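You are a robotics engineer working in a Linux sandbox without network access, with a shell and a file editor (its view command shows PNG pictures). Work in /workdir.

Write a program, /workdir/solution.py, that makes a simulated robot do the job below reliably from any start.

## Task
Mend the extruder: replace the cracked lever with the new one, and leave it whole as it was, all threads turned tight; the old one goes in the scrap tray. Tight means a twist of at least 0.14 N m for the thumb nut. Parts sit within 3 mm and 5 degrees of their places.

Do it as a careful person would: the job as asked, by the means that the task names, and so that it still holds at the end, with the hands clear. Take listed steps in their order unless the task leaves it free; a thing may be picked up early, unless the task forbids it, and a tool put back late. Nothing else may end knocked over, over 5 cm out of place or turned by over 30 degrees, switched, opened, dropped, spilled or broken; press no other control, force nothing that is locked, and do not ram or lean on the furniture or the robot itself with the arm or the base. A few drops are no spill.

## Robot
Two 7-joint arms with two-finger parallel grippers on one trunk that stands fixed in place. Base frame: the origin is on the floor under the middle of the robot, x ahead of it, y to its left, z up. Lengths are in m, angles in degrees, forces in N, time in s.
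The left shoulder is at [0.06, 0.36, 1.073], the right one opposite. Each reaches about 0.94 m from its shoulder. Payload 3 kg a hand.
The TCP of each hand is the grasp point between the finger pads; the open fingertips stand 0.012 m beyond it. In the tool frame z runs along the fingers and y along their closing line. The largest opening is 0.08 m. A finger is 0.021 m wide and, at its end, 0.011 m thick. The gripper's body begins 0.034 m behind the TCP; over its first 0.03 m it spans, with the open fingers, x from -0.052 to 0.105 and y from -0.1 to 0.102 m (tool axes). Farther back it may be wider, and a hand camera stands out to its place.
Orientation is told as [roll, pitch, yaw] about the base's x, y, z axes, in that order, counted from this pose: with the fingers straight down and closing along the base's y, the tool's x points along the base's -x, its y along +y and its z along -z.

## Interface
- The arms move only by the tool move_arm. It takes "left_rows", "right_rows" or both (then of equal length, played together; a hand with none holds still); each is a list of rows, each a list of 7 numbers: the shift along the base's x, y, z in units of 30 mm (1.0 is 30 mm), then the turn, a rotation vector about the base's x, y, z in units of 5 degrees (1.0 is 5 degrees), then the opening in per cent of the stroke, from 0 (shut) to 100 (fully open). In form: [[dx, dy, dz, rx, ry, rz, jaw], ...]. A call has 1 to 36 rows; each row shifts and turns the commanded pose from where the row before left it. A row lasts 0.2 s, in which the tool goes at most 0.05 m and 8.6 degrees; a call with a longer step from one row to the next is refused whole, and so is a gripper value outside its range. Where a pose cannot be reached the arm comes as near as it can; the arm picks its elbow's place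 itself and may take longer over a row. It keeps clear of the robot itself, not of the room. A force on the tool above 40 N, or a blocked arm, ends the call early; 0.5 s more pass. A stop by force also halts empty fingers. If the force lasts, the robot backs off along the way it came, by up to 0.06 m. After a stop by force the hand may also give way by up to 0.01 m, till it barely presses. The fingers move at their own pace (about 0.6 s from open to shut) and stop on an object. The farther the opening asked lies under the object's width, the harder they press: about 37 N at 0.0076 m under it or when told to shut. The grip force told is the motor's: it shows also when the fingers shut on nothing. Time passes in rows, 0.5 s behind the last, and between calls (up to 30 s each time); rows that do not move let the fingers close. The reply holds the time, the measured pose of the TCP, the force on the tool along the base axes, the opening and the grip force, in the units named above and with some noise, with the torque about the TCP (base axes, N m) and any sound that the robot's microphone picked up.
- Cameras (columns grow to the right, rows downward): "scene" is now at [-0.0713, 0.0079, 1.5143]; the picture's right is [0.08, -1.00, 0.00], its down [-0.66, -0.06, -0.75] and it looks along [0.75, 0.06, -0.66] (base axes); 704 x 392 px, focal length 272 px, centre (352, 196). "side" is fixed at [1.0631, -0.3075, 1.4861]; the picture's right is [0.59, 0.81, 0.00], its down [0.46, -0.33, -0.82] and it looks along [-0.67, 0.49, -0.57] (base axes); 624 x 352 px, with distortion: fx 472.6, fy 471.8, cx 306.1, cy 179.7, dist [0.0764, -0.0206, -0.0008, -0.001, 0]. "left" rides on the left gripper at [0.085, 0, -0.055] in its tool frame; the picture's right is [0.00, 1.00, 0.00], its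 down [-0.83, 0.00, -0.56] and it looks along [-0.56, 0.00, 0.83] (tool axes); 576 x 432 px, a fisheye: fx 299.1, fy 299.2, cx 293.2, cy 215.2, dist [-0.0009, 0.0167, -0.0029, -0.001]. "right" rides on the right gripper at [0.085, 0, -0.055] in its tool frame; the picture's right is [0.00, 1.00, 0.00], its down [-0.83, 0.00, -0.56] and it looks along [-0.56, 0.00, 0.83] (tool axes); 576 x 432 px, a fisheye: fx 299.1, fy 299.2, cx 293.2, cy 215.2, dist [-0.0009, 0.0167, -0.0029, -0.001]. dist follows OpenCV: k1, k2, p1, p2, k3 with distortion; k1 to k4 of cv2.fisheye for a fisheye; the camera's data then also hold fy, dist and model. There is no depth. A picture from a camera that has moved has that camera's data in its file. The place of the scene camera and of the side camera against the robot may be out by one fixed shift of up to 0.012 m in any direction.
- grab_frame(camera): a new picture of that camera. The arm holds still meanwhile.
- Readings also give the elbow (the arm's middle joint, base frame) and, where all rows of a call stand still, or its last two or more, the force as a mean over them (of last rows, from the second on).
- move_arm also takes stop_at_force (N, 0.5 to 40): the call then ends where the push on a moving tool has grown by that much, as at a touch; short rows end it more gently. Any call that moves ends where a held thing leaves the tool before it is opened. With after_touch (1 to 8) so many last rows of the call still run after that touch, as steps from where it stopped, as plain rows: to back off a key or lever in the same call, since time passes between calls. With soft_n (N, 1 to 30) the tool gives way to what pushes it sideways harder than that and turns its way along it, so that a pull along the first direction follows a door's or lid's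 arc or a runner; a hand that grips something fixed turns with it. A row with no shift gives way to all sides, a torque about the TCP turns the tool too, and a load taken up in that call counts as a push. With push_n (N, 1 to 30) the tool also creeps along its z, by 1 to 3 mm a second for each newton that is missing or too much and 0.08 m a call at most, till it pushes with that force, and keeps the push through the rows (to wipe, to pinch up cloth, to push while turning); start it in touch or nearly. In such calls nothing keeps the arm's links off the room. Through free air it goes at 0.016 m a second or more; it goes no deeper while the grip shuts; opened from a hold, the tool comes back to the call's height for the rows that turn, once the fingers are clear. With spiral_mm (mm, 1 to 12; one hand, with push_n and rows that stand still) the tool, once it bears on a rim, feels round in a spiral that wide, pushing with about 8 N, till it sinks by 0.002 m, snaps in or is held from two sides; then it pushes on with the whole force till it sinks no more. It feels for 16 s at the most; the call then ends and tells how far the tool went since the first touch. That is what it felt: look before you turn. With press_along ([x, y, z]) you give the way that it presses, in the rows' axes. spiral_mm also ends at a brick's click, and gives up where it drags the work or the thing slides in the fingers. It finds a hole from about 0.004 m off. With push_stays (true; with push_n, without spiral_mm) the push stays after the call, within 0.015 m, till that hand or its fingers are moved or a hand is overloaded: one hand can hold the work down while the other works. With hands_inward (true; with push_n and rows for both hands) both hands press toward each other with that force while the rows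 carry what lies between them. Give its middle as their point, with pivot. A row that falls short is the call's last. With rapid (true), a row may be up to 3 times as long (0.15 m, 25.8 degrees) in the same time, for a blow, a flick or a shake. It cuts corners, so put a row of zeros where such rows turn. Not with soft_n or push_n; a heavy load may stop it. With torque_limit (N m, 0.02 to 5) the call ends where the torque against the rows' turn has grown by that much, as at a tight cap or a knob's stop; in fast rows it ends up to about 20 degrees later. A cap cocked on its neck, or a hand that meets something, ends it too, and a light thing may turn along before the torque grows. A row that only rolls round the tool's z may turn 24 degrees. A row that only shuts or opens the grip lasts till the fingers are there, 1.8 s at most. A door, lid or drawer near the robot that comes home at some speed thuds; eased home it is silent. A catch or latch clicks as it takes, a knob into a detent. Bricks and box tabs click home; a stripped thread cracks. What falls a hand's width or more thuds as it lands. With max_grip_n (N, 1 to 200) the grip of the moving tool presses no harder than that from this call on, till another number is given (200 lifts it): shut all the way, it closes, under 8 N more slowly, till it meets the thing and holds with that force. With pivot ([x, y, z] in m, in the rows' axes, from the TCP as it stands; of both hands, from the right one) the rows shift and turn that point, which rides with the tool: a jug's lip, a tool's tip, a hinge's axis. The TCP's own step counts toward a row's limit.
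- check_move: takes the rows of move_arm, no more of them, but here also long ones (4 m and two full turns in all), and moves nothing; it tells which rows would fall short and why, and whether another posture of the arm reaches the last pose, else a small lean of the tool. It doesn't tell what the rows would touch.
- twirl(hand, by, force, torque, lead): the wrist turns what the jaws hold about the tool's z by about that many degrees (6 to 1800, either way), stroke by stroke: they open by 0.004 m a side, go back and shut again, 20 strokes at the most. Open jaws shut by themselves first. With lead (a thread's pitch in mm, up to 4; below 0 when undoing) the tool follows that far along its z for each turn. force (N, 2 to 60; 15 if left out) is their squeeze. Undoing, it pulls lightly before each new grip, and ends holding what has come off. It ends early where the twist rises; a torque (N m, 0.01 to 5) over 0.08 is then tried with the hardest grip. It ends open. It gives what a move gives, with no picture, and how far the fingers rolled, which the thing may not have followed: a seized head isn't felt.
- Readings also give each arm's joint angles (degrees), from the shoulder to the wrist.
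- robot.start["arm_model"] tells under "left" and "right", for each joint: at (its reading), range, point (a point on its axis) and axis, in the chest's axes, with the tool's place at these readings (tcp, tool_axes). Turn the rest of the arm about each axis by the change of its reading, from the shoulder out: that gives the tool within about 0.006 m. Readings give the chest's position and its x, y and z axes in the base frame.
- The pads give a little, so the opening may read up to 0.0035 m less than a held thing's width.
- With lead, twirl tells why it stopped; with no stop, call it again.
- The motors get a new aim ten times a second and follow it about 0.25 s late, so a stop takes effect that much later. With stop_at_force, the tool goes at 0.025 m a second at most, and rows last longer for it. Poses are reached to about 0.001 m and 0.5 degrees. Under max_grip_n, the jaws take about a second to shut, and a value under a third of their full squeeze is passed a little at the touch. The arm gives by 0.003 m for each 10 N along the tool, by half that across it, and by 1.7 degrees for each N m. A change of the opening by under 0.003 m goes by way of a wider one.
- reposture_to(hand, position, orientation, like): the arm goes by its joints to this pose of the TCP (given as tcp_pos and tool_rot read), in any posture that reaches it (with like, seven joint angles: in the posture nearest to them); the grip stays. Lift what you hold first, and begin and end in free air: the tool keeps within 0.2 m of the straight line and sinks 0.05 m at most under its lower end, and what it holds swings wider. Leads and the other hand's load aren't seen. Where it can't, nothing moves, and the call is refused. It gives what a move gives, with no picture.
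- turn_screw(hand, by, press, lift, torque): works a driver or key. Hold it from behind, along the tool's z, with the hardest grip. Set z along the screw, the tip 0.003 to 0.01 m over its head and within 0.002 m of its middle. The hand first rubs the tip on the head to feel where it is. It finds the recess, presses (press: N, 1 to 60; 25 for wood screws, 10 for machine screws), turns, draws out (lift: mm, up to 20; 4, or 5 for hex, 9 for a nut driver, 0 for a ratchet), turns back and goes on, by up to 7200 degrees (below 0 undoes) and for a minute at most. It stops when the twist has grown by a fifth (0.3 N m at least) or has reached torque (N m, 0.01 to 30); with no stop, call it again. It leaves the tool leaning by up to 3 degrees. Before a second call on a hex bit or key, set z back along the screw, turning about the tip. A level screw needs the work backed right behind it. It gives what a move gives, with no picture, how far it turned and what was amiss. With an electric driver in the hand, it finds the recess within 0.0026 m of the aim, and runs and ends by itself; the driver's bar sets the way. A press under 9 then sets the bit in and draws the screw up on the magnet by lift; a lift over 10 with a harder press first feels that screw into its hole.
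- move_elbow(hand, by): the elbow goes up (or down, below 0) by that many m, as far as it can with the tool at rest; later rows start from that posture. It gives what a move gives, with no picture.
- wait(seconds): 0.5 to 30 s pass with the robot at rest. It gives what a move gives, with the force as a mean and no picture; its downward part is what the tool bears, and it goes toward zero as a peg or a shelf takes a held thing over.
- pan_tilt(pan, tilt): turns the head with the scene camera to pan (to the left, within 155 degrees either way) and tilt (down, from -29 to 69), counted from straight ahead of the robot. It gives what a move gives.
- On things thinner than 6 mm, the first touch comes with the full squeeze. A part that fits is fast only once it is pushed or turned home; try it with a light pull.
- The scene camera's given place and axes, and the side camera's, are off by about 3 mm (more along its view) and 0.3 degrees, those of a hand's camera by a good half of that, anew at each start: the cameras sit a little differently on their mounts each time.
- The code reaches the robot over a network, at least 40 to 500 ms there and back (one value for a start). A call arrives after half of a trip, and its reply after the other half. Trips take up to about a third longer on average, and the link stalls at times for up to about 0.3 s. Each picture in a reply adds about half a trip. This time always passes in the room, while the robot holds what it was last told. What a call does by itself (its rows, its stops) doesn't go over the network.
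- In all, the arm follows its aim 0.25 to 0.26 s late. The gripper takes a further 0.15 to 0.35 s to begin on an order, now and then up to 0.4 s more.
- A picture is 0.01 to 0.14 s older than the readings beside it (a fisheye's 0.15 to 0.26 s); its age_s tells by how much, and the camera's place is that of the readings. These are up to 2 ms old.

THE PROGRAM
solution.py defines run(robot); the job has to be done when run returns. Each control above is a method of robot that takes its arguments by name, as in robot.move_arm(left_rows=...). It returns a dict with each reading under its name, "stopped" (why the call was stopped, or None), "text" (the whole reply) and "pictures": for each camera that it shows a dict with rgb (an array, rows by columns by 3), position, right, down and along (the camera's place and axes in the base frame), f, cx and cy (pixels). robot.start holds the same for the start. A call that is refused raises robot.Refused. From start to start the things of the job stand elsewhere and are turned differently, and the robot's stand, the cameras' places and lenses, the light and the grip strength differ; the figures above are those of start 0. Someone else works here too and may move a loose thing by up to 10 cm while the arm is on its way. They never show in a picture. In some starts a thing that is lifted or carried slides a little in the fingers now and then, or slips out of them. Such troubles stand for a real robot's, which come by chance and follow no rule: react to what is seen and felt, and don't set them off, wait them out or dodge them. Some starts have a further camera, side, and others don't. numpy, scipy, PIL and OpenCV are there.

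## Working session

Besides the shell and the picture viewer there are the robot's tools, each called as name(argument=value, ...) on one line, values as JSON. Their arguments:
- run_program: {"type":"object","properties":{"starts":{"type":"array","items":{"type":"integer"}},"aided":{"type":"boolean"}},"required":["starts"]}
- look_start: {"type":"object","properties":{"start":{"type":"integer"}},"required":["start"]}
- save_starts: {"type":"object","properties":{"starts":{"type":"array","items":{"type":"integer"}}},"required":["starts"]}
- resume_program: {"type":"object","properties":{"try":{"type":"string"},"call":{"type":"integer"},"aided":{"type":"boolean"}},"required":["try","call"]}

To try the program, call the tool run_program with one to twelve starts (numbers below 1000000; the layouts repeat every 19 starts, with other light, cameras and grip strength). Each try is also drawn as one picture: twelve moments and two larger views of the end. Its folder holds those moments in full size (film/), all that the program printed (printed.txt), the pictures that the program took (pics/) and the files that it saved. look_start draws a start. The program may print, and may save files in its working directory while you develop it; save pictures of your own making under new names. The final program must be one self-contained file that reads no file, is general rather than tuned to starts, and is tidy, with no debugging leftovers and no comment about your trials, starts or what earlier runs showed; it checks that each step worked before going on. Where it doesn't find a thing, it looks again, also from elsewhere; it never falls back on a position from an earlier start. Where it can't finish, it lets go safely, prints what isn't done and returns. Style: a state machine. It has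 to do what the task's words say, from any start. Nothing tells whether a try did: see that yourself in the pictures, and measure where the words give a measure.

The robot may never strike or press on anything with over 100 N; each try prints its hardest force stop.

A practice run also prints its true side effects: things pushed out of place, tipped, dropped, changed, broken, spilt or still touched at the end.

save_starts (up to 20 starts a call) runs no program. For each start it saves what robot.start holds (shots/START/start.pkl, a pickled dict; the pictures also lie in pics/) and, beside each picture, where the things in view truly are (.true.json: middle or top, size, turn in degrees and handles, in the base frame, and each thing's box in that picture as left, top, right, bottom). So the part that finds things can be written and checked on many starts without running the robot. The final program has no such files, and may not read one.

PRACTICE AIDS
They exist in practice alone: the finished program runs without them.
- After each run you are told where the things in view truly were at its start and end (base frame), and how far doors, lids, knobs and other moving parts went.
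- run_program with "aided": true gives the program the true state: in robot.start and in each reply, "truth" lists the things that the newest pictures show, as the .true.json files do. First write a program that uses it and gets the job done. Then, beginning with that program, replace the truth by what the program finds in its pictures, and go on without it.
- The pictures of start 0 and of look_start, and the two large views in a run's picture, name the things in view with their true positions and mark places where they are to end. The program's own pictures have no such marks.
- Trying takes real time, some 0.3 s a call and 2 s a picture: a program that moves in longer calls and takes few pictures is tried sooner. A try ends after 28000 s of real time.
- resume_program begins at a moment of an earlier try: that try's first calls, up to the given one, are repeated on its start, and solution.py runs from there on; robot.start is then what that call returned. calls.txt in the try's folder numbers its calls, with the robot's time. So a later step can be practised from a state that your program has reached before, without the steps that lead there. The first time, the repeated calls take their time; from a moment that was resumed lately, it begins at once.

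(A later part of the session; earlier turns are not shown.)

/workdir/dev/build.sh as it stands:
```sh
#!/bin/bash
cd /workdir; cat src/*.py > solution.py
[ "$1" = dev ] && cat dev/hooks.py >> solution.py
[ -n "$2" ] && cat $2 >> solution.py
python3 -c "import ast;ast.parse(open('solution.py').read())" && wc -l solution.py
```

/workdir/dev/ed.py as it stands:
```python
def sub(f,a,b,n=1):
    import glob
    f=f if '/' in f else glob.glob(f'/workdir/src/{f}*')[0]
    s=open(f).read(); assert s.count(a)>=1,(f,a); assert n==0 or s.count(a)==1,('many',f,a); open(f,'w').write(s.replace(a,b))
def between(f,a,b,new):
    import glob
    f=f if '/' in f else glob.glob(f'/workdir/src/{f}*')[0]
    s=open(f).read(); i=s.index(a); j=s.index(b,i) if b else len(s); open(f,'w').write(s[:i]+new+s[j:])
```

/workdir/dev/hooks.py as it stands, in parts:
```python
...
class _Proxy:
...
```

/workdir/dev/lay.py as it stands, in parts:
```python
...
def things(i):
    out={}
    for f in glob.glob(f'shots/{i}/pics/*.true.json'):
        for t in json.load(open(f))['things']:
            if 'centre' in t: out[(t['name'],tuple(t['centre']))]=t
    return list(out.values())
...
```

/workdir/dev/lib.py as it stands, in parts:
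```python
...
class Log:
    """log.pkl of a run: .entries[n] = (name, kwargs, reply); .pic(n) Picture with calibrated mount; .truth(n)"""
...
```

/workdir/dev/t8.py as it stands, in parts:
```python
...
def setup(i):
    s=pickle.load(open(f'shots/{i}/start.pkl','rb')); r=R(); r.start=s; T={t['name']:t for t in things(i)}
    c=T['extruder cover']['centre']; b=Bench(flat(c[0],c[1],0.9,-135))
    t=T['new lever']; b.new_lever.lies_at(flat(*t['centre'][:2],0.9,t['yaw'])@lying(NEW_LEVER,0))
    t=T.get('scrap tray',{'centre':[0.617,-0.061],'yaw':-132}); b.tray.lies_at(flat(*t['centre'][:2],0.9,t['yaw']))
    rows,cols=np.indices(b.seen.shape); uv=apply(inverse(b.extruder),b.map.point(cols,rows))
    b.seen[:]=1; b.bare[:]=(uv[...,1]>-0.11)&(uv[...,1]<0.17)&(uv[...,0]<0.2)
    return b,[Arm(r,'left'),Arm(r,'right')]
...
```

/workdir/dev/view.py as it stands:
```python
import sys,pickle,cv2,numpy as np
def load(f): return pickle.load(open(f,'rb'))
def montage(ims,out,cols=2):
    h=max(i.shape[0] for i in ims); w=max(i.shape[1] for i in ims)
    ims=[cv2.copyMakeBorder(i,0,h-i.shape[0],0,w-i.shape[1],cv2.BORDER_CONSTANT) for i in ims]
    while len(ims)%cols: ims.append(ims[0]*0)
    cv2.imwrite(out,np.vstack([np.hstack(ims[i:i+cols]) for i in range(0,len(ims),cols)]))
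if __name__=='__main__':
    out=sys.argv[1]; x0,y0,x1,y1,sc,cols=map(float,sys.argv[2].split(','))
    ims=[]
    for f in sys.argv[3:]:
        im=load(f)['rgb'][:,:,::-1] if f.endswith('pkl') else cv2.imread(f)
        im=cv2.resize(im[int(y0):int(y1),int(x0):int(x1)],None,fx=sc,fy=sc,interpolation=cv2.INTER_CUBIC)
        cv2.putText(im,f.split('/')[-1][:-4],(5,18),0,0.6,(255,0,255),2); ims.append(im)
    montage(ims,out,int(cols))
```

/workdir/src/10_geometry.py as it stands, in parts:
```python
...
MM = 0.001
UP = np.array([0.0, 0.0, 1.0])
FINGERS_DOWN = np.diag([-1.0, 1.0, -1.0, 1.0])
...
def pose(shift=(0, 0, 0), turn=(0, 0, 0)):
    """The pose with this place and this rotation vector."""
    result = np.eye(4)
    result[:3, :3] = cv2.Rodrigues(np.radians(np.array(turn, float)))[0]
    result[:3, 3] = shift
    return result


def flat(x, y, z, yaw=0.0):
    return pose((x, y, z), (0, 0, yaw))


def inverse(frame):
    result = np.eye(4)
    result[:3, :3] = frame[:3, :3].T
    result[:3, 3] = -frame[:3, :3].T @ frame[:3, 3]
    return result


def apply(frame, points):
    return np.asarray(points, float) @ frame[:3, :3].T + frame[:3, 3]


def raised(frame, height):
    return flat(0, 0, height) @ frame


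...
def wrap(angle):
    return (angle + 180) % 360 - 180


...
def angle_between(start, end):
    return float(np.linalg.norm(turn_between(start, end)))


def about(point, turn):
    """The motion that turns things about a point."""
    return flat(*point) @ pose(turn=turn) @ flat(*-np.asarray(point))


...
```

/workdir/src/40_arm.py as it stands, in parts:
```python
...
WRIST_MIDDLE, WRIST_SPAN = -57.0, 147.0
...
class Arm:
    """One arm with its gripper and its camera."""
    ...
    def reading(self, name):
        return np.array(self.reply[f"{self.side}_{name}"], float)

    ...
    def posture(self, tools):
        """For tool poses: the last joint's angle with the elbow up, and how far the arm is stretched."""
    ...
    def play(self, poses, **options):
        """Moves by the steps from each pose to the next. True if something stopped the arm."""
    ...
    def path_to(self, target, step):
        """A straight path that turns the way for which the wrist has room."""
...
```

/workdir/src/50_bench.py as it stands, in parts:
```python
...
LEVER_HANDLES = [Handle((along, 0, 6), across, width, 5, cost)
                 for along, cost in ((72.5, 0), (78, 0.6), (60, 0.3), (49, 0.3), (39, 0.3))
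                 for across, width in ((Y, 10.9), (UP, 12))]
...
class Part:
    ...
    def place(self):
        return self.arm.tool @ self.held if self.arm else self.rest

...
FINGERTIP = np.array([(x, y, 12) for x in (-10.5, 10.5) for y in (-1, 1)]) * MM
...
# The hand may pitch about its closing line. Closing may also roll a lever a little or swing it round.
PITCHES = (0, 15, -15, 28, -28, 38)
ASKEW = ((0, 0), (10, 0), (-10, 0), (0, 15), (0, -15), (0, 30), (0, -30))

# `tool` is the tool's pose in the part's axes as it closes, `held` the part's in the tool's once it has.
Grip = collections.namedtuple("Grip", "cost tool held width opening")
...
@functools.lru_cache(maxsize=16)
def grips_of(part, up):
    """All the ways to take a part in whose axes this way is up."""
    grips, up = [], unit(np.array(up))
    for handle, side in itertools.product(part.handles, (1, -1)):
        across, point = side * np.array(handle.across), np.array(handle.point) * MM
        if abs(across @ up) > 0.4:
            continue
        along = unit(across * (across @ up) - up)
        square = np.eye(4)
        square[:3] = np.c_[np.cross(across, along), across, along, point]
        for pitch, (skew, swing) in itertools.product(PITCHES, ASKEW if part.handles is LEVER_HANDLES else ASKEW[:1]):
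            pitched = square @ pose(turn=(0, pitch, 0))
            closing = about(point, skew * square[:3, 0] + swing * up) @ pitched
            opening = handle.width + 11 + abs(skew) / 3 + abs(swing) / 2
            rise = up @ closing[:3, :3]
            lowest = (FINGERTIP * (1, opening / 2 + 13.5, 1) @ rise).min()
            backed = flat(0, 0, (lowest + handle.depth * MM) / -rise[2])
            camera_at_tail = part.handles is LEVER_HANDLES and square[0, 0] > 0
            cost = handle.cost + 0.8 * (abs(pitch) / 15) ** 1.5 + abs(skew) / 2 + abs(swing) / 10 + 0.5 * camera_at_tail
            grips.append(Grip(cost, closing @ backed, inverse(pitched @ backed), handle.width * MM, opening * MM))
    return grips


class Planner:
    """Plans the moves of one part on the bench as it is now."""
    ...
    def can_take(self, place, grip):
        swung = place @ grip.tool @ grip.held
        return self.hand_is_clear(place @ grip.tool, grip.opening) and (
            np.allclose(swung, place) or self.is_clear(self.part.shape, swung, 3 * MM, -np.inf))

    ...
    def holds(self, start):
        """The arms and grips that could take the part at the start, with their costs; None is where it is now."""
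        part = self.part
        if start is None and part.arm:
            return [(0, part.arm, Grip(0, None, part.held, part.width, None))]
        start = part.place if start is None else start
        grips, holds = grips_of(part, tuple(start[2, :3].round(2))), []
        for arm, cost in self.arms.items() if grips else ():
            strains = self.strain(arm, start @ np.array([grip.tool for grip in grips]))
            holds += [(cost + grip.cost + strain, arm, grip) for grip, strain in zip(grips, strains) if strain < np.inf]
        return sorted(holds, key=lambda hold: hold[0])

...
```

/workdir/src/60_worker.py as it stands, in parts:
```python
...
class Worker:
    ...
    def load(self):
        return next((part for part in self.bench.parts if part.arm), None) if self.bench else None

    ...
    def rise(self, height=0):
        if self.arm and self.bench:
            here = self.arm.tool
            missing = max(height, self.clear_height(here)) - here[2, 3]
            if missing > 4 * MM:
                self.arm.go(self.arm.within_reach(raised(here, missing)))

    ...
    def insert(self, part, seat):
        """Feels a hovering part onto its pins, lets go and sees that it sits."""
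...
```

```bash
cd /workdir && cat dev/lay.py; python3 - <<'E'
import sys; sys.path.insert(0,'dev')
from lib import *
from lay import things
for i in range(19):
    T={t['name']:t for t in things(i)}; c=T['extruder cover']['centre']; E=flat(c[0],c[1],0.9,-135); t=T['new lever']; r=T.get('scrap tray',{})
    print(i,c[:2],'lever',t['centre'][:2],(apply(inverse(E),t['centre'])*1000).round(0)[:2],wrap(t['yaw']+135),'tray',(apply(inverse(E),r['centre'])*1000).round(0)[:2] if 'centre' in r else None, r.get('yaw'))
a=cv2.imread('shots/5/pics/000_side.png'); b=cv2.imread('shots/5/pics/000_scene.png')
cv2.imwrite('v/a.png',np.vstack([cv2.resize(a,(1248,704)),cv2.resize(b,(1248,695))]))
E
```

```text
import json,glob,numpy as np,math
def things(i):
    out={}
    for f in glob.glob(f'shots/{i}/pics/*.true.json'):
        for t in json.load(open(f))['things']:
            if 'centre' in t: out[(t['name'],tuple(t['centre']))]=t
    return list(out.values())
if __name__=='__main__':
  for i in range(19):
    T=things(i); c=np.array([t for t in T if t['name']=='extruder cover'][0]['centre'][:2]); s=''
    M=np.array([[-1,-1],[1,-1]])/2**.5
    for n in ('new lever','scrap tray'):
        for t in T:
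            if t['name']==n:
                p=np.array(t['centre'][:2]); s+=f" | {n} uv {np.round(M@(p-c),3)} rel {(t['yaw']+135+180)%360-180:.0f} dL {np.hypot(*(p-[.06,.36])):.2f} dR {np.hypot(*(p-[.06,-.36])):.2f}"
    print(i,c,f"dL {np.hypot(*(c-[.06,.36])):.2f} dR {np.hypot(*(c-[.06,-.36])):.2f}",s)
0 [0.666, 0.083] lever [0.526, -0.016] [169. -29.] -33.0 tray [136.  67.] -132.0
1 [0.631, 0.048] lever [0.549, -0.001] [ 93. -23.] 43.0 tray [ 79. 133.] -128.0
2 [0.631, -0.093] lever [0.719, 0.044] [-159.  -35.] 69.0 tray [94. 83.] -169.0
3 [0.595, 0.013] lever [0.469, -0.04] [127. -52.] -2.0 tray [125.  62.] 80.0
4 [0.631, -0.023] lever [0.536, -0.065] [ 97. -37.] -116.0 tray [ 83. 124.] -136.0
5 [0.737, 0.013] lever [0.832, 0.05] [-93.  41.] -62.0 tray [ 83. 128.] -142.0
6 [0.595, -0.058] lever [0.467, -0.15] [156. -25.] 91.0 tray [71. 81.] -138.0
7 [0.631, 0.119] lever [0.711, 0.047] [ -6. 107.] 92.0 tray [131.  12.] -9.0
8 [0.666, 0.084] lever [0.552, -0.028] [160.  -1.] 133.0 tray None None
9 [0.631, 0.048] lever [0.58, 0.118] [-13. -86.] 27.0 tray [81. 92.] -143.0
10 [0.701, 0.048] lever [0.79, 0.159] [-141.  -16.] 135.0 tray [ 51. 105.] 52.0
11 [0.595, 0.013] lever [0.651, 0.08] [-87.  -8.] 91.0 tray [123.  14.] 83.0
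12 [0.56, -0.023] lever [0.648, 0.071] [-129.   -4.] -170.0 tray [130. 117.] -139.0
13 [0.701, 0.048] lever [0.686, 0.146] [-59. -80.] 169.0 tray [112. 108.] 107.0
14 [0.595, 0.013] lever [0.67, 0.124] [-132.  -25.] 166.0 tray [ 93. 120.] -117.0
15 [0.631, 0.119] lever [0.506, 0.037] [146. -30.] 55.0 tray [ 81. 111.] -2.0
16 [0.701, 0.048] lever [0.567, -0.073] [180.  -9.] -130.0 tray [139. 105.] -128.0
17 [0.631, -0.023] lever [0.529, -0.021] [ 71. -74.] -136.0 tray [124.  78.] -124.0
18 [0.56, 0.048] lever [0.446, 0.005] [111. -50.] 117.0 tray [ 85. 106.] -131.0
```

View /workdir/v/a.png

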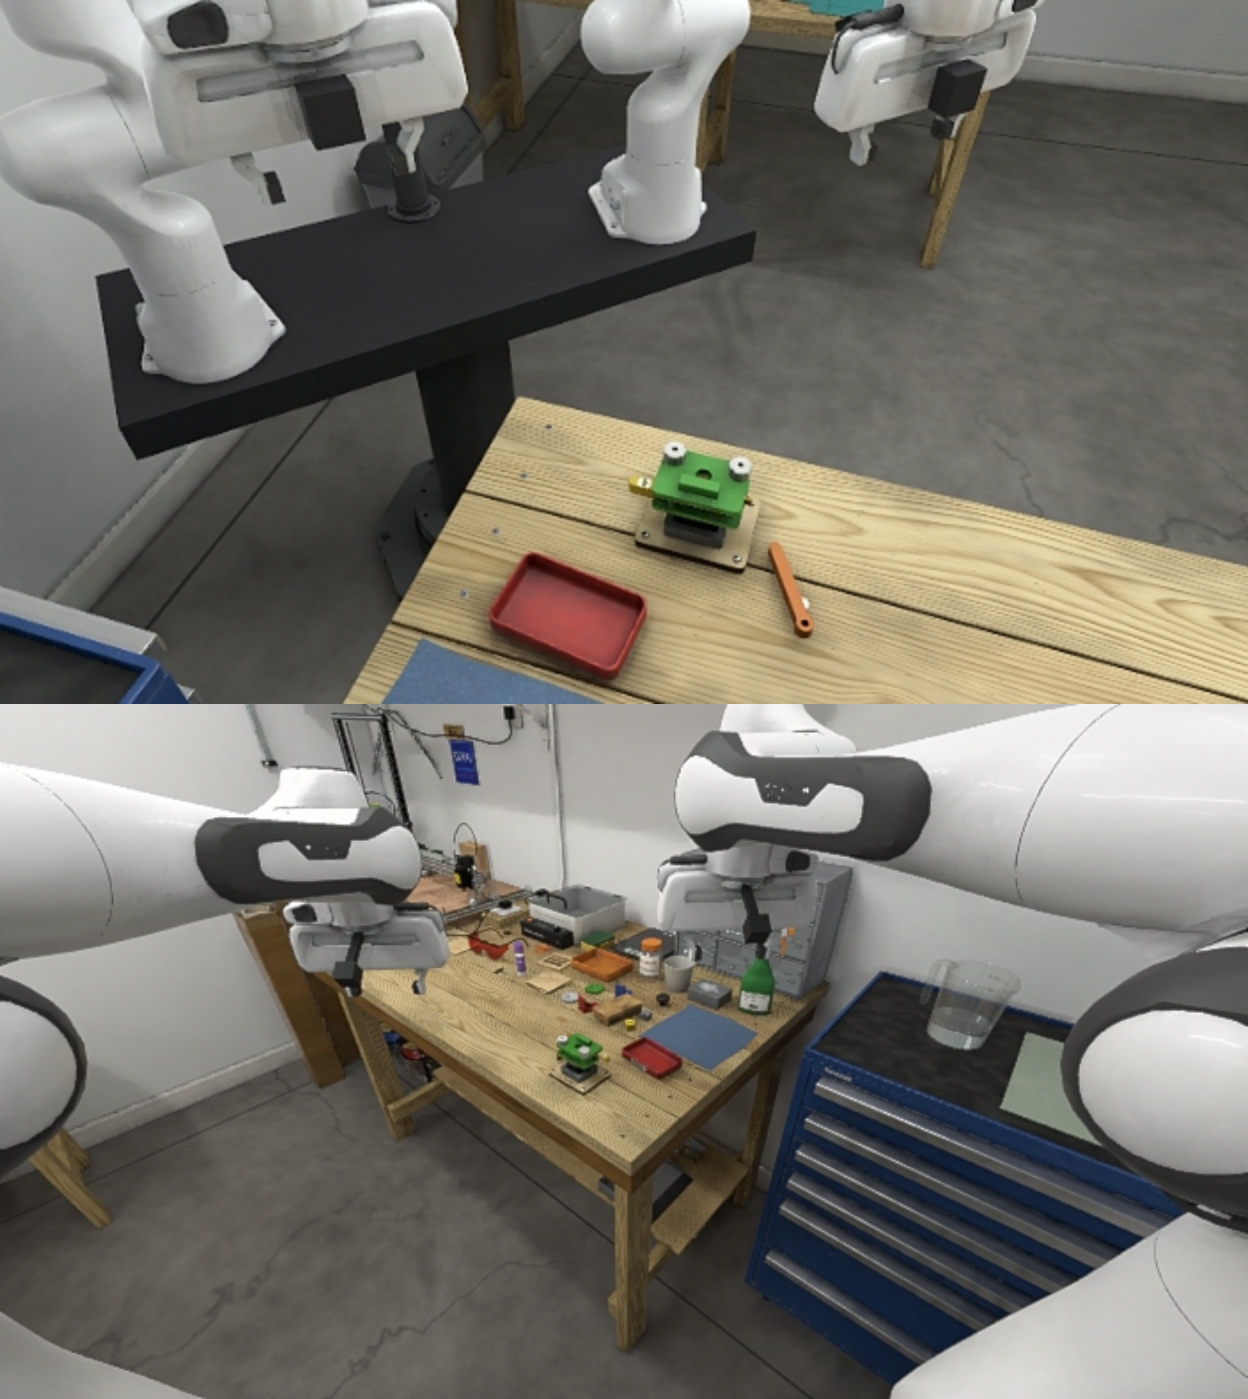

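```bash
cd /workdir && cat > dev/t11.py <<'E'
import sys; sys.argv=sys.argv[:1]
exec(open('dev/t8.py').read().split("if __name__")[0])
b,arms=setup(5); 
for p in (*b.nuts,b.cover,b.old_lever): p.lost=True
part=b.new_lever; P=Planner(b,part,{a:0 for a in arms}); place=part.place
res=[]
up=UP
for along,width,py in ((78,10.9,0),(72.5,10.9,0),(60,10.9,0),(49,10.9,0),(39,10.9,0),(21,17,-3.1),(0,14.6,0)):
  for side in (1,-1):
    across=side*Y; point=np.array([along,py,6])*MM; al=-up
    square=np.eye(4); square[:3]=np.c_[np.cross(across,al),across,al,point]
    for pitch,skew,swing,depth in itertools.product((0,8,-8,15,-15,22,-22,28,-28,38,-38,50),(0,10,-10,20,-20),(0,15,-15,30,-30,45,-45),(5,0)):
        pitched=square@pose(turn=(0,pitch,0)); closing=about(point,skew*square[:3,0]+swing*up)@pitched
        opening=width+11+abs(skew)/3+abs(swing)/2; rise=up@closing[:3,:3]
        lowest=(FINGERTIP*(1,opening/2+13.5,1)@rise).min(); backed=flat(0,0,(lowest+depth*MM)/-rise[2])
        g=Grip(0,closing@backed,inverse(pitched@backed),width*MM,opening*MM)
        T=place@g.tool
        for a in arms:
            w,r=a.posture(T); r2=a.posture(raised(T,0.028))[1]; r3=a.posture(raised(T,0.11))[1]
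            if r2<0.712 and abs(w-WRIST_MIDDLE)<WRIST_SPAN and P.can_take(place,g): res.append((abs(pitch)/15+abs(skew)/5+abs(swing)/10+(5-depth)/3,a.side,along,side,pitch,skew,swing,depth,round(r,3),round(r2,3),round(r3,3),round(w)))
print(len(res))
for r in sorted(res)[:40]: print(r)
print()
for r in sorted(res,key=lambda r:r[10])[:15]: print(r)
E
time python3 dev/t11.py | sed 's/np.float64//g'
```

```text
65
(1.4666666666666666, 'left', 0, 1, 22, 0, 0, 5, (0.707), (0.708), (0.716), -173)
(3.1333333333333333, 'left', 0, 1, 22, 0, 0, 0, (0.705), (0.706), (0.715), -173)
(3.466666666666667, 'left', 0, 1, 22, -10, 0, 5, (0.703), (0.704), (0.712), -180)
(4.666666666666667, 'left', 21, 1, 15, -10, 0, 0, (0.704), (0.705), (0.716), -181)
(5.0, 'left', 21, -1, -15, 20, 0, 5, (0.703), (0.704), (0.715), -7)
(5.0, 'left', 21, 1, 15, -20, 0, 5, (0.703), (0.704), (0.715), -187)
(5.133333333333334, 'left', 0, 1, 22, -10, 0, 0, (0.701), (0.702), (0.711), -180)
(5.466666666666667, 'left', 0, -1, -22, 20, 0, 5, (0.7), (0.701), (0.71), -7)
(5.466666666666667, 'left', 0, 1, 22, -20, 0, 5, (0.7), (0.701), (0.71), -187)
(5.466666666666667, 'left', 21, 1, 22, -20, 0, 5, (0.679), (0.68), (0.689), -187)
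(5.5, 'left', 72.5, -1, 0, 20, 15, 5, (0.698), (0.701), (0.714), 9)
(5.5, 'left', 72.5, 1, 0, -20, 15, 5, (0.698), (0.701), (0.714), -171)
(5.666666666666667, 'left', 72.5, 1, 0, -20, 0, 0, (0.709), (0.711), (0.725), -186)
(6.033333333333333, 'left', 39, 1, 8, -20, 15, 5, (0.702), (0.704), (0.716), -170)
(6.033333333333333, 'left', 49, 1, 8, -20, 15, 5, (0.692), (0.694), (0.706), -170)
(6.2, 'left', 49, -1, -8, 20, 0, 0, (0.7), (0.702), (0.715), -7)
(6.2, 'left', 49, 1, 8, -20, 0, 0, (0.7), (0.702), (0.715), -187)
(6.2, 'left', 60, 1, 8, -20, 0, 0, (0.689), (0.692), (0.704), -187)
(6.633333333333334, 'left', 0, 1, 22, -10, -15, 0, (0.707), (0.708), (0.717), -200)
(6.666666666666667, 'left', 21, -1, -15, 20, 0, 0, (0.702), (0.703), (0.714), -7)
(6.666666666666667, 'left', 21, 1, 15, -20, 0, 0, (0.702), (0.703), (0.714), -187)
(6.666666666666667, 'left', 39, -1, -15, 20, 0, 0, (0.684), (0.686), (0.697), -7)
(6.666666666666667, 'left', 39, 1, 15, -20, 0, 0, (0.684), (0.686), (0.697), -187)
(6.966666666666667, 'left', 0, -1, -22, 20, -15, 5, (0.711), (0.712), (0.721), -26)
(7.0, 'left', 60, 1, 0, -20, 30, 5, (0.701), (0.703), (0.716), -156)
(7.0, 'left', 72.5, 1, 0, -20, 30, 5, (0.688), (0.691), (0.704), -156)
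(7.0, 'left', 78, 1, 0, -20, 30, 5, (0.683), (0.685), (0.698), -156)
(7.133333333333334, 'left', 0, -1, -22, 20, 0, 0, (0.698), (0.699), (0.709), -7)
(7.133333333333334, 'left', 0, 1, 22, -20, 0, 0, (0.698), (0.699), (0.709), -187)
(7.133333333333334, 'left', 21, -1, -22, 20, 0, 0, (0.677), (0.678), (0.688), -8)
(7.133333333333334, 'left', 21, 1, 22, -20, 0, 0, (0.677), (0.678), (0.688), -188)
(7.166666666666667, 'left', 72.5, -1, 0, 20, 15, 0, (0.698), (0.701), (0.715), 8)
(7.166666666666667, 'left', 72.5, 1, 0, -20, 15, 0, (0.698), (0.701), (0.715), -172)
(7.166666666666667, 'left', 78, -1, 0, 20, 15, 0, (0.693), (0.695), (0.709), 8)
(7.166666666666667, 'left', 78, 1, 0, -20, 15, 0, (0.693), (0.695), (0.709), -172)
(7.533333333333334, 'left', 0, 1, 28, -20, 0, 0, (0.679), (0.68), (0.687), -188)
(7.7, 'left', 39, 1, 8, -20, 15, 0, (0.701), (0.703), (0.716), -170)
(7.7, 'left', 49, 1, 8, -20, 15, 0, (0.691), (0.693), (0.706), -170)
(7.7, 'left', 60, 1, 8, -20, 15, 0, (0.68), (0.683), (0.695), -170)
(8.166666666666666, 'left', 39, 1, 15, -20, -15, 0, (0.695), (0.697), (0.709), -204)

(10.133333333333333, 'left', 72.5, -1, -22, 20, -30, 0, (0.654), (0.655), (0.667), -43)
(10.7, 'left', 60, 1, 8, -20, 45, 0, (0.67), (0.672), (0.685), -137)
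(7.533333333333334, 'left', 0, 1, 28, -20, 0, 0, (0.679), (0.68), (0.687), -188)
(7.133333333333334, 'left', 21, 1, 22, -20, 0, 0, (0.677), (0.678), (0.688), -188)
(7.133333333333334, 'left', 21, -1, -22, 20, 0, 0, (0.677), (0.678), (0.688), -8)
(8.5, 'left', 78, 1, 0, -20, 45, 5, (0.674), (0.676), (0.689), -141)
(9.2, 'left', 60, 1, 8, -20, 30, 0, (0.674), (0.676), (0.689), -154)
(8.166666666666666, 'left', 39, 1, 15, -20, 15, 0, (0.677), (0.678), (0.689), -169)
(5.466666666666667, 'left', 21, 1, 22, -20, 0, 5, (0.679), (0.68), (0.689), -187)
(10.166666666666666, 'left', 78, 1, 0, -20, 45, 0, (0.674), (0.676), (0.69), -141)
(8.5, 'left', 72.5, 1, 0, -20, 45, 5, (0.679), (0.682), (0.695), -141)
(10.166666666666666, 'left', 72.5, 1, 0, -20, 45, 0, (0.679), (0.681), (0.695), -141)
(7.7, 'left', 60, 1, 8, -20, 15, 0, (0.68), (0.683), (0.695), -170)
(6.666666666666667, 'left', 39, 1, 15, -20, 0, 0, (0.684), (0.686), (0.697), -187)
(6.666666666666667, 'left', 39, -1, -15, 20, 0, 0, (0.684), (0.686), (0.697), -7)
real	0m25.633s
user	0m21.453s
sys	0m3.455s
```

```bash
cd /workdir && cat > dev/t12.py <<'E'
import sys; sys.path.insert(0,'dev')
from lib import *
# loose things that moved while no hand was near
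for d in sorted(sum((glob.glob('runs/'+a+'*') for a in sys.argv[1:]),[])):
    if not os.path.exists(d+'/log.pkl'): continue
    L=Log(d[5:]+'/'[:0]) if False else None
    f=open(d+'/log.pkl','rb'); last={}; n=0
    while True:
        try: e=pickle.load(f)
        except Exception: break
        r=e[2]
        if isinstance(r,dict):
            if 'left_tcp_pos' in r: hands=[np.array(r[s+'_tcp_pos']) for s in('left','right')]; t0=r.get('time_s')
            for t in r.get('truth') or []:
                if t['name'] in('new lever','scrap tray','cracked lever','extruder cover') and 'centre' in t:
                    c=np.array(t['centre']); 
                    if t['name'] in last and np.linalg.norm(c-last[t['name']][0])>0.004 and c[2]<0.92 and last[t['name']][0][2]<0.92: print(d,n,t0,t['name'],last[t['name']],'->',c,t['yaw'])
                    last[t['name']]=(c,t['yaw'],n)
        n+=1
E
python3 dev/t12.py 010 011 012 013
```

```text
runs/012_start3 152 250.8 extruder cover (array([0.743, 0.189, 0.913]), -60.0, 151) -> [0.743 0.189 0.909] -60.0
runs/012_start7 151 242.1 extruder cover (array([0.767, 0.296, 0.913]), -60.0, 150) -> [0.767 0.297 0.909] -60.0
runs/012_start7 543 660.4 cracked lever (array([0.784, 0.104, 0.91 ]), 180.0, 542) -> [0.784 0.104 0.906] 180.0
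runs/013_start0 160 252.5 extruder cover (array([0.798, 0.247, 0.915]), 0.0, 159) -> [0.798 0.246 0.909] 0.0
runs/013_start0 181 280.6 cracked lever (array([ 0.617, -0.058,  0.914]), -132.0, 180) -> [ 0.617 -0.058  0.91 ] -132.0
runs/013_start1 147 240.1 extruder cover (array([0.766, 0.226, 0.913]), -60.0, 146) -> [0.767 0.226 0.909] -60.0
runs/013_start1 167 266.6 cracked lever (array([ 0.669, -0.099,  0.916]), -128.0, 166) -> [ 0.669 -0.099  0.91 ] -128.0
runs/013_start10 194 385.9 cracked lever (array([ 0.739, -0.059,  0.914]), -129.0, 193) -> [ 0.739 -0.059  0.91 ] -129.0
runs/013_start11 157 261.6 extruder cover (array([0.759, 0.206, 0.914]), -60.0, 156) -> [0.759 0.206 0.909] -60.0
runs/013_start12 153 269.0 extruder cover (array([ 0.708, -0.05 ,  0.914]), -90.0, 152) -> [ 0.707 -0.049  0.909] -90.0
runs/013_start12 174 299.8 cracked lever (array([ 0.549, -0.194,  0.915]), -139.0, 173) -> [ 0.551 -0.194  0.91 ] -139.0
runs/013_start13 159 278.7 extruder cover (array([0.799, 0.196, 0.913]), 30.0, 158) -> [0.799 0.197 0.909] 30.0
runs/013_start13 196 339.0 cracked lever (array([ 0.695, -0.107,  0.915]), -73.0, 195) -> [ 0.695 -0.108  0.91 ] -73.0
runs/013_start13 222 385.4 new lever (array([0.635, 0.225, 0.569]), 161.0, 221) -> [0.326 0.107 0.006] 71.0
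runs/013_start17 152 284.0 extruder cover (array([0.731, 0.091, 0.913]), 30.0, 151) -> [0.731 0.092 0.909] 30.0
runs/013_start17 171 316.7 cracked lever (array([ 0.598, -0.164,  0.916]), -124.0, 170) -> [ 0.598 -0.163  0.91 ] -124.0
runs/013_start17 185 342.1 new lever (array([ 0.529, -0.021,  0.906]), 89.0, 184) -> [ 0.542 -0.022  0.908] 106.0
runs/013_start2 153 307.9 extruder cover (array([ 0.747, -0.156,  0.914]), -120.0, 152) -> [ 0.747 -0.157  0.909] -120.0
runs/013_start2 186 360.7 cracked lever (array([ 0.622, -0.208,  0.915]), -157.0, 185) -> [ 0.623 -0.208  0.91 ] -157.0
runs/013_start4 152 253.0 extruder cover (array([ 0.748, -0.07 ,  0.914]), 0.0, 151) -> [ 0.748 -0.07   0.909] 0.0
runs/013_start4 163 268.8 new lever (array([ 0.536, -0.065,  0.906]), 109.0, 162) -> [ 0.542 -0.089  0.906] 109.0
runs/013_start4 164 269.9 new lever (array([ 0.542, -0.089,  0.906]), 109.0, 163) -> [ 0.557 -0.142  0.906] 110.0
runs/013_start4 175 285.1 cracked lever (array([ 0.66 , -0.166,  0.915]), -136.0, 174) -> [ 0.66  -0.166  0.91 ] -136.0
runs/013_start4 192 313.8 new lever (array([ 0.557, -0.142,  0.906]), 110.0, 191) -> [ 0.548 -0.146  0.907] 94.0
runs/013_start6 173 290.3 cracked lever (array([ 0.601, -0.163,  0.915]), -138.0, 172) -> [ 0.601 -0.163  0.91 ] -138.0
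runs/013_start6 203 333.4 extruder cover (array([0.729, 0.006, 0.908]), 150.0, 202) -> [0.746 0.102 0.909] 150.0
runs/013_start8 154 259.8 extruder cover (array([0.81 , 0.261, 0.914]), 30.0, 153) -> [0.811 0.261 0.909] 30.0
runs/013_start8 175 290.1 cracked lever (array([ 0.719, -0.027,  0.915]), -134.0, 174) -> [ 0.719 -0.028  0.91 ] -134.0
runs/013_start9 162 254.9 extruder cover (array([0.78 , 0.214, 0.913]), -60.0, 161) -> [0.78  0.214 0.909] -60.0
runs/013_start9 205 314.3 new lever (array([ 0.51 , -0.074,  0.911]), -60.0, 204) -> [ 0.51  -0.074  0.906] -60.0
```

```bash
cd /workdir && python3 - <<'E'
exec(open('dev/ed.py').read())
sub('50','''PITCHES = (0, 15, -15, 28, -28, 38)
ASKEW = ((0, 0), (10, 0), (-10, 0), (0, 15), (0, -15), (0, 30), (0, -30))
''','''PITCHES = (0, 8, -8, 15, -15, 22, -22, 30, -30, 38)
ASKEW = tuple(itertools.product((0, 10, -10, 20, -20), (0, 15, -15, 30, -30)))
''')
sub('50','''def grips_of(part, up):
    """All the ways to take a part in whose axes this way is up."""''','''def grips_of(part, up, askew):
    """The ways to take a part in whose axes this way is up."""''')
sub('50','ASKEW if part.handles is LEVER_HANDLES else ASKEW[:1]):','ASKEW if askew else ASKEW[:1]):')
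sub('50','''        start = part.place if start is None else start
        grips, holds = grips_of(part, tuple(start[2, :3].round(2))), []''','''        askew = start is None and part.handles is LEVER_HANDLES
        start = part.place if start is None else start
        grips, holds = grips_of(part, tuple(start[2, :3].round(2)), askew), []''')
sub('50','0.8 * (abs(pitch) / 15) ** 1.5 + abs(skew) / 2','0.8 * (abs(pitch) / 15) ** 1.2 + abs(skew) / 2')
E
time python3 dev/t8.py | grep -E "start|lever|via"
```

```text
start 0
    cracked lever 0.5 left at [72.  0. 13.] lean [ 0. -0.  0.] yaw 0 -> [97. 65.] 3 4.0s
    new lever 0.3 left at [72.  0. 13.] lean [ 0. -0.  0.] yaw 0 -> [-20.  15.] 0 4.9s
start 1
    cracked lever 0.8 right at [72.  0. 13.] lean [ 0. -0.  0.] yaw 180 -> [ 39. 128.] 7 4.1s
    new lever 0.7 left at [74.  0. 14.] lean [ 0.  8. -0.] yaw 0 -> [-20.  15.] 0 5.0s
start 2
    cracked lever 1.0 right at [74.  0. 14.] lean [ 0.  8. -0.] yaw 180 -> [ 61. 105.] -34 1.6s
    new lever 1.2 left at [71.  0. 14.] lean [ 0. -8.  0.] yaw 0 -> [-20.  15.] 0 2.3s
start 3
    cracked lever 0.4 left at [72.  0. 13.] lean [ 0. -0.  0.] yaw 0 -> [92. 39.] 35 1.4s
    new lever 0.2 left at [72.  0. 13.] lean [ 0. -0.  0.] yaw 0 -> [-20.  15.] 0 2.0s
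start 4
    cracked lever 0.6 right at [72.  0. 13.] lean [ 0. -0.  0.] yaw 180 -> [ 43. 124.] -1 2.7s
    new lever 4.0 left at [74.  1. 14.] lean [-4.  7.  0.] yaw 30 -> [-20.  15.] 0 3.6s
start 5
    cracked lever 1.3 right at [72.  0. 13.] lean [ 0. -0.  0.] yaw 180 -> [ 43. 133.] -7 8.2s
    new lever 15.6 left at [ 29. -10.  26.] lean [19. 22. -0.] yaw 4 -> [-20.  15.] 0 9.9s
      via NONE 11.1s
start 6
    cracked lever 0.6 right at [72.  0. 13.] lean [ 0. -0.  0.] yaw 180 -> [31. 83.] -3 2.6s
    new lever 0.6 left at [72.  0. 13.] lean [ 0. -0.  0.] yaw 0 -> [-20.  15.] 0 3.1s
start 7
    cracked lever 0.2 left at [72.  0. 13.] lean [ 0. -0.  0.] yaw 0 -> [107.  44.] -54 1.3s
    new lever 1.1 left at [72.  0. 13.] lean [ 0. -0.  0.] yaw 0 -> [-20.  15.] 0 1.8s
start 8
    cracked lever 0.5 left at [72.  0. 13.] lean [ 0. -0.  0.] yaw 0 -> [97. 66.] 3 2.7s
    new lever 12.2 left at [38.  6. 23.] lean [-20.  -3.   0.] yaw 15 -> [-20.  15.] 0 16.4s
      via 7.5 left at [40.  0. 14.] lean [ 0.  8. -0.] yaw 0 -> [-156.   85.] -45 19.7s
start 9
    cracked lever 0.6 left at [72.  0. 13.] lean [ 0. -0.  0.] yaw 0 -> [41. 97.] -8 3.9s
    new lever 9.4 left at [57. -5. 21.] lean [ 17. -11.   0.] yaw 29 -> [-20.  15.] 0 6.9s
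      via 10.0 left at [35. -1. 16.] lean [  6. -21.   0.] yaw 15 -> [-111.   53.] 105 9.7s
start 10
    cracked lever 1.2 right at [72.  0. 13.] lean [ 0. -0.  0.] yaw 180 -> [ 11. 100.] 7 7.6s
    new lever 1.7 left at [70.  0. 15.] lean [  0. -15.   0.] yaw 0 -> [-20.  15.] 0 8.5s
start 11
    cracked lever 0.3 left at [72.  0. 13.] lean [ 0. -0.  0.] yaw 0 -> [ 91. -10.] 38 3.8s
    new lever 7.4 left at [76.  2. 20.] lean [-10.  15.   0.] yaw -1 -> [-20.  15.] 0 6.0s
      via 8.6 left at [-4.  0. 16.] lean [  0. -22.   0.] yaw 0 -> [-153.   32.] 75 7.0s
start 12
    cracked lever 0.6 left at [72.  0. 13.] lean [ 0. -0.  0.] yaw 0 -> [ 90. 120.] -4 1.5s
    new lever 1.5 left at [72.  0. 13.] lean [ 0. -0.  0.] yaw 0 -> [-20.  15.] 0 2.0s
start 13
    cracked lever 1.1 right at [72.  0. 13.] lean [ 0. -0.  0.] yaw 180 -> [94. 73.] 62 3.9s
    new lever 1.6 left at [75.  0. 15.] lean [ 0. 15. -0.] yaw 0 -> [-20.  15.] 0 4.5s
start 14
    cracked lever 0.6 right at [72.  0. 13.] lean [ 0. -0.  0.] yaw 180 -> [ 55. 108.] 18 1.9s
    new lever 0.5 left at [72.  0. 13.] lean [ 0. -0.  0.] yaw 0 -> [-20.  15.] 0 2.4s
start 15
    cracked lever 0.6 left at [72.  0. 13.] lean [ 0. -0.  0.] yaw 0 -> [109.  82.] 133 1.3s
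    new lever 0.1 left at [72.  0. 13.] lean [ 0. -0.  0.] yaw 0 -> [-20.  15.] 0 1.8s
start 16
    cracked lever 1.0 right at [72.  0. 13.] lean [ 0. -0.  0.] yaw 180 -> [ 99. 100.] 7 2.7s
    new lever 1.7 right at [72.  0. 13.] lean [ 0. -0.  0.] yaw 0 -> [-20.  15.] 0 3.4s
start 17
    cracked lever 0.6 right at [72.  0. 13.] lean [ 0. -0.  0.] yaw 180 -> [84. 71.] 11 3.1s
    new lever 4.9 right at [80.  1. 15.] lean [-4. 14.  0.] yaw 15 -> [-20.  15.] 0 4.7s
      via 6.7 right at [79.  0. 17.] lean [ 0. 30. -0.] yaw 0 -> [122.  -8.] -75 6.0s
start 18
    cracked lever 0.3 left at [72.  0. 13.] lean [ 0. -0.  0.] yaw 0 -> [ 45. 103.] 4 1.9s
    new lever 1.5 left at [68.  0. 16.] lean [  0. -22.   0.] yaw 0 -> [-20.  15.] 0 3.0s
real	1m42.924s
user	1m33.271s
sys	0m9.431s
```

```bash
cd /workdir && cat > dev/e8.py <<'E'
def run(robot):
    robot=_Proxy(robot,False); arm=Arm(robot,'left')
    for yaw,pitch in ((-17,22),(163,-22),(-17,0)):
      R=flat(0,0,0,yaw)@FINGERS_DOWN@pose(turn=(0,pitch,0))
      if R[0,2]<-0.01: R=flat(0,0,0,yaw)@FINGERS_DOWN@pose(turn=(0,-pitch,0))
      d=np.array([math.cos(-0.38),math.sin(-0.38),0])
      for want in (0.69,0.70,0.705,0.709,0.712,0.715,0.718):
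        r=min(np.arange(0.6,1.0,0.0005),key=lambda r:abs(arm.posture(flat(*(arm.shoulder+d*r)[:2],1.04)@R)[1]-want))
        T=flat(*(arm.shoulder+d*r)[:2],1.04)@R
        arm.play(arm.path_to(T,0.02)); e1=(arm.tool-T)[:3,3]*1000
        arm.play(arm.path_to(T,0.02)); e2=(arm.tool-T)[:3,3]*1000
        print('RES',yaw,want,round(r,3),e1,e2,round(angle_between(arm.tool,T),1),arm.reading('joint angles'),arm.reading('wrist_force'))
E
dev/build.sh dev dev/e8.py
```

```text
1701 solution.py
```

run_program(starts=[5], aided=true)

```text
start 5: the program ran to its end; ended at 52 s after 42 calls; force stops 0; side effects: none; picture: runs/014_start5/film.png
truly, at the start (base frame, m): new lever middle [0.832, 0.05, 0.906], turned 163.0 degrees; extruder cover middle [0.737, 0.013, 0.975], turned -135.0 degrees; thumb nut middle [0.747, 0.045, 0.979], turned -135.0 degrees; thumb nut middle [0.704, 0.003, 0.979], turned -135.0 degrees; cracked lever middle [0.733, -0.009, 0.96], turned -135.0 degrees; scrap tray top [0.769, -0.136, 0.904], turned -142.0 degrees; scrap tray middle [0.769, -0.136, 0.911], turned -142.0 degrees
truly, at the end (base frame, m): new lever middle [0.832, 0.05, 0.906], turned 163.0 degrees; extruder cover middle [0.737, 0.013, 0.975], turned -135.0 degrees; thumb nut middle [0.747, 0.045, 0.979], turned -135.0 degrees; thumb nut middle [0.704, 0.003, 0.979], turned -135.0 degrees; cracked lever middle [0.733, -0.009, 0.96], turned -135.0 degrees; scrap tray top [0.769, -0.136, 0.904], turned -142.0 degrees; printed cube middle [0.902, -0.103, 0.91], turned 13.0 degrees; scrap tray middle [0.769, -0.136, 0.911], turned -142.0 degrees; printed bracket middle [1.008, -0.011, 0.92], turned -61.0 degrees; sanding block middle [0.969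, -0.078, 0.915], turned -55.0 degrees; printed cube middle [0.944, -0.145, 0.91], turned 50.0 degrees; printed gear middle [1.057, 0.039, 0.904], turned -135.0 degrees; printed bracket middle [1.068, -0.099, 0.92], turned -24.0 degrees; printed gear middle [1.1, -0.025, 0.904], turned -98.0 degrees; printed knob middle [1.008, -0.194, 0.913], turned 87.0 degrees; cleaning cloth middle [0.866, -0.261, 0.901]
1  8.1] [0.3 0.1 0.4]
#31 40.8 L run<<module><_run_code n1 d[ 9.96 -4.43 -0.6 ] r0 | [ 771.    75.9 1039.6] [-0.2, 0.1, -17.1] F[-0.1, 0.1, -0.1] T0.04 g80.0/0 j3 12 j7 8
#32 41.7 L run<<module><_run_code n1 d[0.56 0.07 0.4 ] r0 | [ 772.    75.6 1039.9] [-0.2, 0.0, -17.1] F[-1.3, 0.3, -0.4] T0.01 g80.0/0 j3 12 j7 8
RES -17 0.7 0.766 [-0.56 -0.07 -0.4 ] [ 0.44 -0.37 -0.1 ] 0.2 [15.6 47.1 11.5 53.  -8.3 80.6  7.8] [-1.3  0.3 -0.4]
#33 42.7 L run<<module><_run_code n1 d[ 4.2  -1.48  0.1 ] r0 | [ 776.3   75.5 1040.9] [0.2, 0.0, -16.7] F[0.2, 1.3, 0.6] T0.01 g80.0/0 j3 11 j7 8
#34 43.5 L run<<module><_run_code n1 d[-0.1  -1.38 -0.9 ] r-0 | [ 775.6   72.6 1039.2] [0.2, 0.0, -17.3] F[-1.1, 0.0, 0.5] T0.01 g80.0/0 j3 11 j7 8
RES -17 0.705 0.771 [0.1  1.38 0.9 ] [-0.6  -1.52 -0.8 ] 0.4 [16.3 49.  11.2 49.6 -8.7 82.   7.6] [-1.1  0.   0.5]
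#35 44.5 L run<<module><_run_code n1 d[ 4.78 -0.15  0.8 ] r0 | [ 780.4   73.6 1039.5] [-0.4, -0.1, -16.7] F[0.2, 0.1, -0.2] T0.0 g80.0/0 j3 11 j7 8
#36 45.6 L run<<module><_run_code n1 d[-0.02 -1.15  0.5 ] r-0 | [ 781.7   72.1 1041.3] [0.2, 0.0, -17.3] F[-0.7, -0.6, 1.0] T0.02 g80.0/0 j3 11 j7 7
RES -17 0.709 0.775 [ 0.02  1.15 -0.5 ] [ 1.32 -0.35  1.3 ] 0.4 [16.8 51.7 11.  44.6 -8.8 84.3  7.2] [-0.7 -0.6  1. ]
#37 46.6 L run<<module><_run_code n1 d[ 1.47 -0.76 -1.3 ] r0 | [ 782.8   70.1 1040.1] [0.1, 0.0, -16.7] F[0.3, -0.2, 1.1] T0.0 g80.0/0 j3 11 j7 8
#38 47.4 L run<<module><_run_code n1 d[ 0.37  1.24 -0.1 ] r-0 | [ 783.    71.5 1039.6] [0.1, 0.0, -16.8] F[-0.7, 0.0, -1.0] T0.02 g80.0/0 j3 11 j7 8
RES -17 0.712 0.778 [-0.37 -1.24  0.1 ] [-0.17  0.16 -0.4 ] 0.2 [17.  52.5 10.8 43.3 -8.8 84.7  7.7] [-0.7  0.  -1. ]
#39 48.5 L run<<module><_run_code n1 d[ 2.95 -1.27  0.4 ] r-0 | [ 785.5   71.9 1040.2] [0.1, 0.0, -17.3] F[-0.2, -0.3, 0.0] T-0.03 g80.0/0 j3 11 j7 7
#40 49.3 L run<<module><_run_code n1 d[ 0.45 -1.67 -0.2 ] r0 | [ 787.    69.5 1039.9] [-0.4, -0.2, -17.3] F[0.5, -0.1, 0.7] T0.01 g80.0/0 j3 11 j7 7
RES -17 0.715 0.781 [-0.45  1.67  0.2 ] [ 1.05 -0.73 -0.1 ] 0.5 [17.4 55.2 10.9 38.5 -8.6 86.6  6.8] [ 0.5 -0.1  0.7]
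#41 50.3 L run<<module><_run_code n1 d[ 1.74 -0.39  0.1 ] r0 | [ 787.9   69.4 1039.9] [0.1, -0.1, -16.8] F[0.1, 0.0, 0.8] T0.0 g80.0/0 j3 10 j7 7
#42 51.6 L run<<module><_run_code n1 d[ 0.84 -0.29  0.1 ] r-0 | [ 788.8   69.  1040.4] [0.0, 0.2, -16.8] F[-0.9, 0.5, 0.5] T-0.02 g80.0/0 j3 11 j7 7
RES -17 0.718 0.784 [-0.84  0.29 -0.1 ] [ 0.06 -0.11  0.4 ] 0.3 [19.  62.9 10.6 24.2 -9.4 93.5  6.6] [-0.9  0.5  0.5]
```

```bash
cd /workdir && grep RES runs/014_start5/printed.txt | cut -c1-170
```

```text
RES -17 0.69 0.837 [0.61 0.06 1.4 ] [ 0.61 -0.14 -0.3 ] 0.2 [ 16.8  47.4   8.9  59.2 -10.2  52.1   9.3] [-0.1 -0.7 -0.3]
RES -17 0.7 0.847 [ 0.26  0.16 -0.8 ] [0.06 0.56 0.1 ] 0.3 [ 17.4  50.6   8.6  53.5 -10.4  54.5   8.8] [ 0.  -0.3 -0.4]
RES -17 0.705 0.852 [-0.49 -0.19 -0.6 ] [-0.39  0.61  0.4 ] 0.3 [ 17.7  52.3   8.6  50.5 -10.2  55.6   8.9] [1.  0.5 0.2]
RES -17 0.709 0.856 [-0.   -0.41  0.8 ] [ 0.9   0.59 -0.4 ] 0.3 [ 18.   55.2   8.6  45.3 -10.1  58.2   8.1] [-0.9  0.9  0.9]
RES -17 0.712 0.859 [-1.29  0.71 -0.1 ] [ 0.61 -0.99 -0.2 ] 0.3 [ 18.6  56.5   8.2  43.1 -10.3  58.8   8.7] [-0.4  1.1  0.5]
RES -17 0.715 0.862 [-1.17 -0.28  0.3 ] [ 0.93  0.22 -0.6 ] 0.0 [ 18.8  59.2   8.3  38.1 -10.1  61.1   7.8] [-0.4  0.4 -0.3]
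RES -17 0.718 0.865 [-0.26  0.23  0.2 ] [0.54 0.13 0.  ] 0.1 [ 19.4  62.7   8.1  31.8 -10.   64.    7.4] [-0.3  0.1  0.8]
RES 163 0.69 0.837 [0.71 0.56 1.2 ] [-0.29  0.26 -0.6 ] 0.2 [   4.    51.    31.9   58.6  -31.4   55.3 -162.6] [-0.6  0.2 -0.6]
RES 163 0.7 0.847 [-0.44  0.16 -0.7 ] [ 0.46 -0.94  0.7 ] 0.4 [   6.2   54.2   31.3   52.3  -31.7   57.3 -163.6] [ 0.5  0.3 -0.7]
RES 163 0.705 0.852 [-1.19  0.91 -0.8 ] [ 1.31 -0.19 -0.2 ] 0.2 [   7.7   56.9   31.    47.1  -31.4   59.8 -164.9] [ 0.6  0.4 -0.2]
RES 163 0.709 0.856 [ 0.3  -0.21  0.3 ] [-0.1  -0.71 -0.2 ] 0.3 [   8.9   58.3   30.6   44.2  -31.6   61.1 -165.4] [ 0.5 -0.8  0.1]
RES 163 0.712 0.859 [-0.19  0.41  0.5 ] [-0.09  0.61 -0.2 ] 0.2 [   9.4   59.6   30.6   41.8  -31.3   61.9 -166. ] [ 0.1 -0.7  0.4]
RES 163 0.715 0.862 [ 0.53 -0.78  0.  ] [-0.17  0.32 -0.4 ] 0.2 [  10.6   61.4   30.4   38.2  -31.2   63.3 -166.8] [-1.  -0.6  0.1]
RES 163 0.718 0.865 [-0.46  0.43  1.  ] [ 0.44 -0.67 -0.8 ] 0.4 [  13.5   66.    29.6   28.9  -30.7   66.9 -168.9] [ 0.2 -0.5 -0.2]
RES -17 0.69 0.755 [-0.31  1.13 -1.  ] [-0.21  0.53  0.6 ] 0.4 [15.  43.2 11.6 59.6 -8.4 78.1  8.1] [0.3 0.1 0.4]
RES -17 0.7 0.766 [-0.56 -0.07 -0.4 ] [ 0.44 -0.37 -0.1 ] 0.2 [15.6 47.1 11.5 53.  -8.3 80.6  7.8] [-1.3  0.3 -0.4]
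RES -17 0.705 0.771 [0.1  1.38 0.9 ] [-0.6  -1.52 -0.8 ] 0.4 [16.3 49.  11.2 49.6 -8.7 82.   7.6] [-1.1  0.   0.5]
RES -17 0.709 0.775 [ 0.02  1.15 -0.5 ] [ 1.32 -0.35  1.3 ] 0.4 [16.8 51.7 11.  44.6 -8.8 84.3  7.2] [-0.7 -0.6  1. ]
RES -17 0.712 0.778 [-0.37 -1.24  0.1 ] [-0.17  0.16 -0.4 ] 0.2 [17.  52.5 10.8 43.3 -8.8 84.7  7.7] [-0.7  0.  -1. ]
RES -17 0.715 0.781 [-0.45  1.67  0.2 ] [ 1.05 -0.73 -0.1 ] 0.5 [17.4 55.2 10.9 38.5 -8.6 86.6  6.8] [ 0.5 -0.1  0.7]
RES -17 0.718 0.784 [-0.84  0.29 -0.1 ] [ 0.06 -0.11  0.4 ] 0.3 [19.  62.9 10.6 24.2 -9.4 93.5  6.6] [-0.9  0.5  0.5]
```

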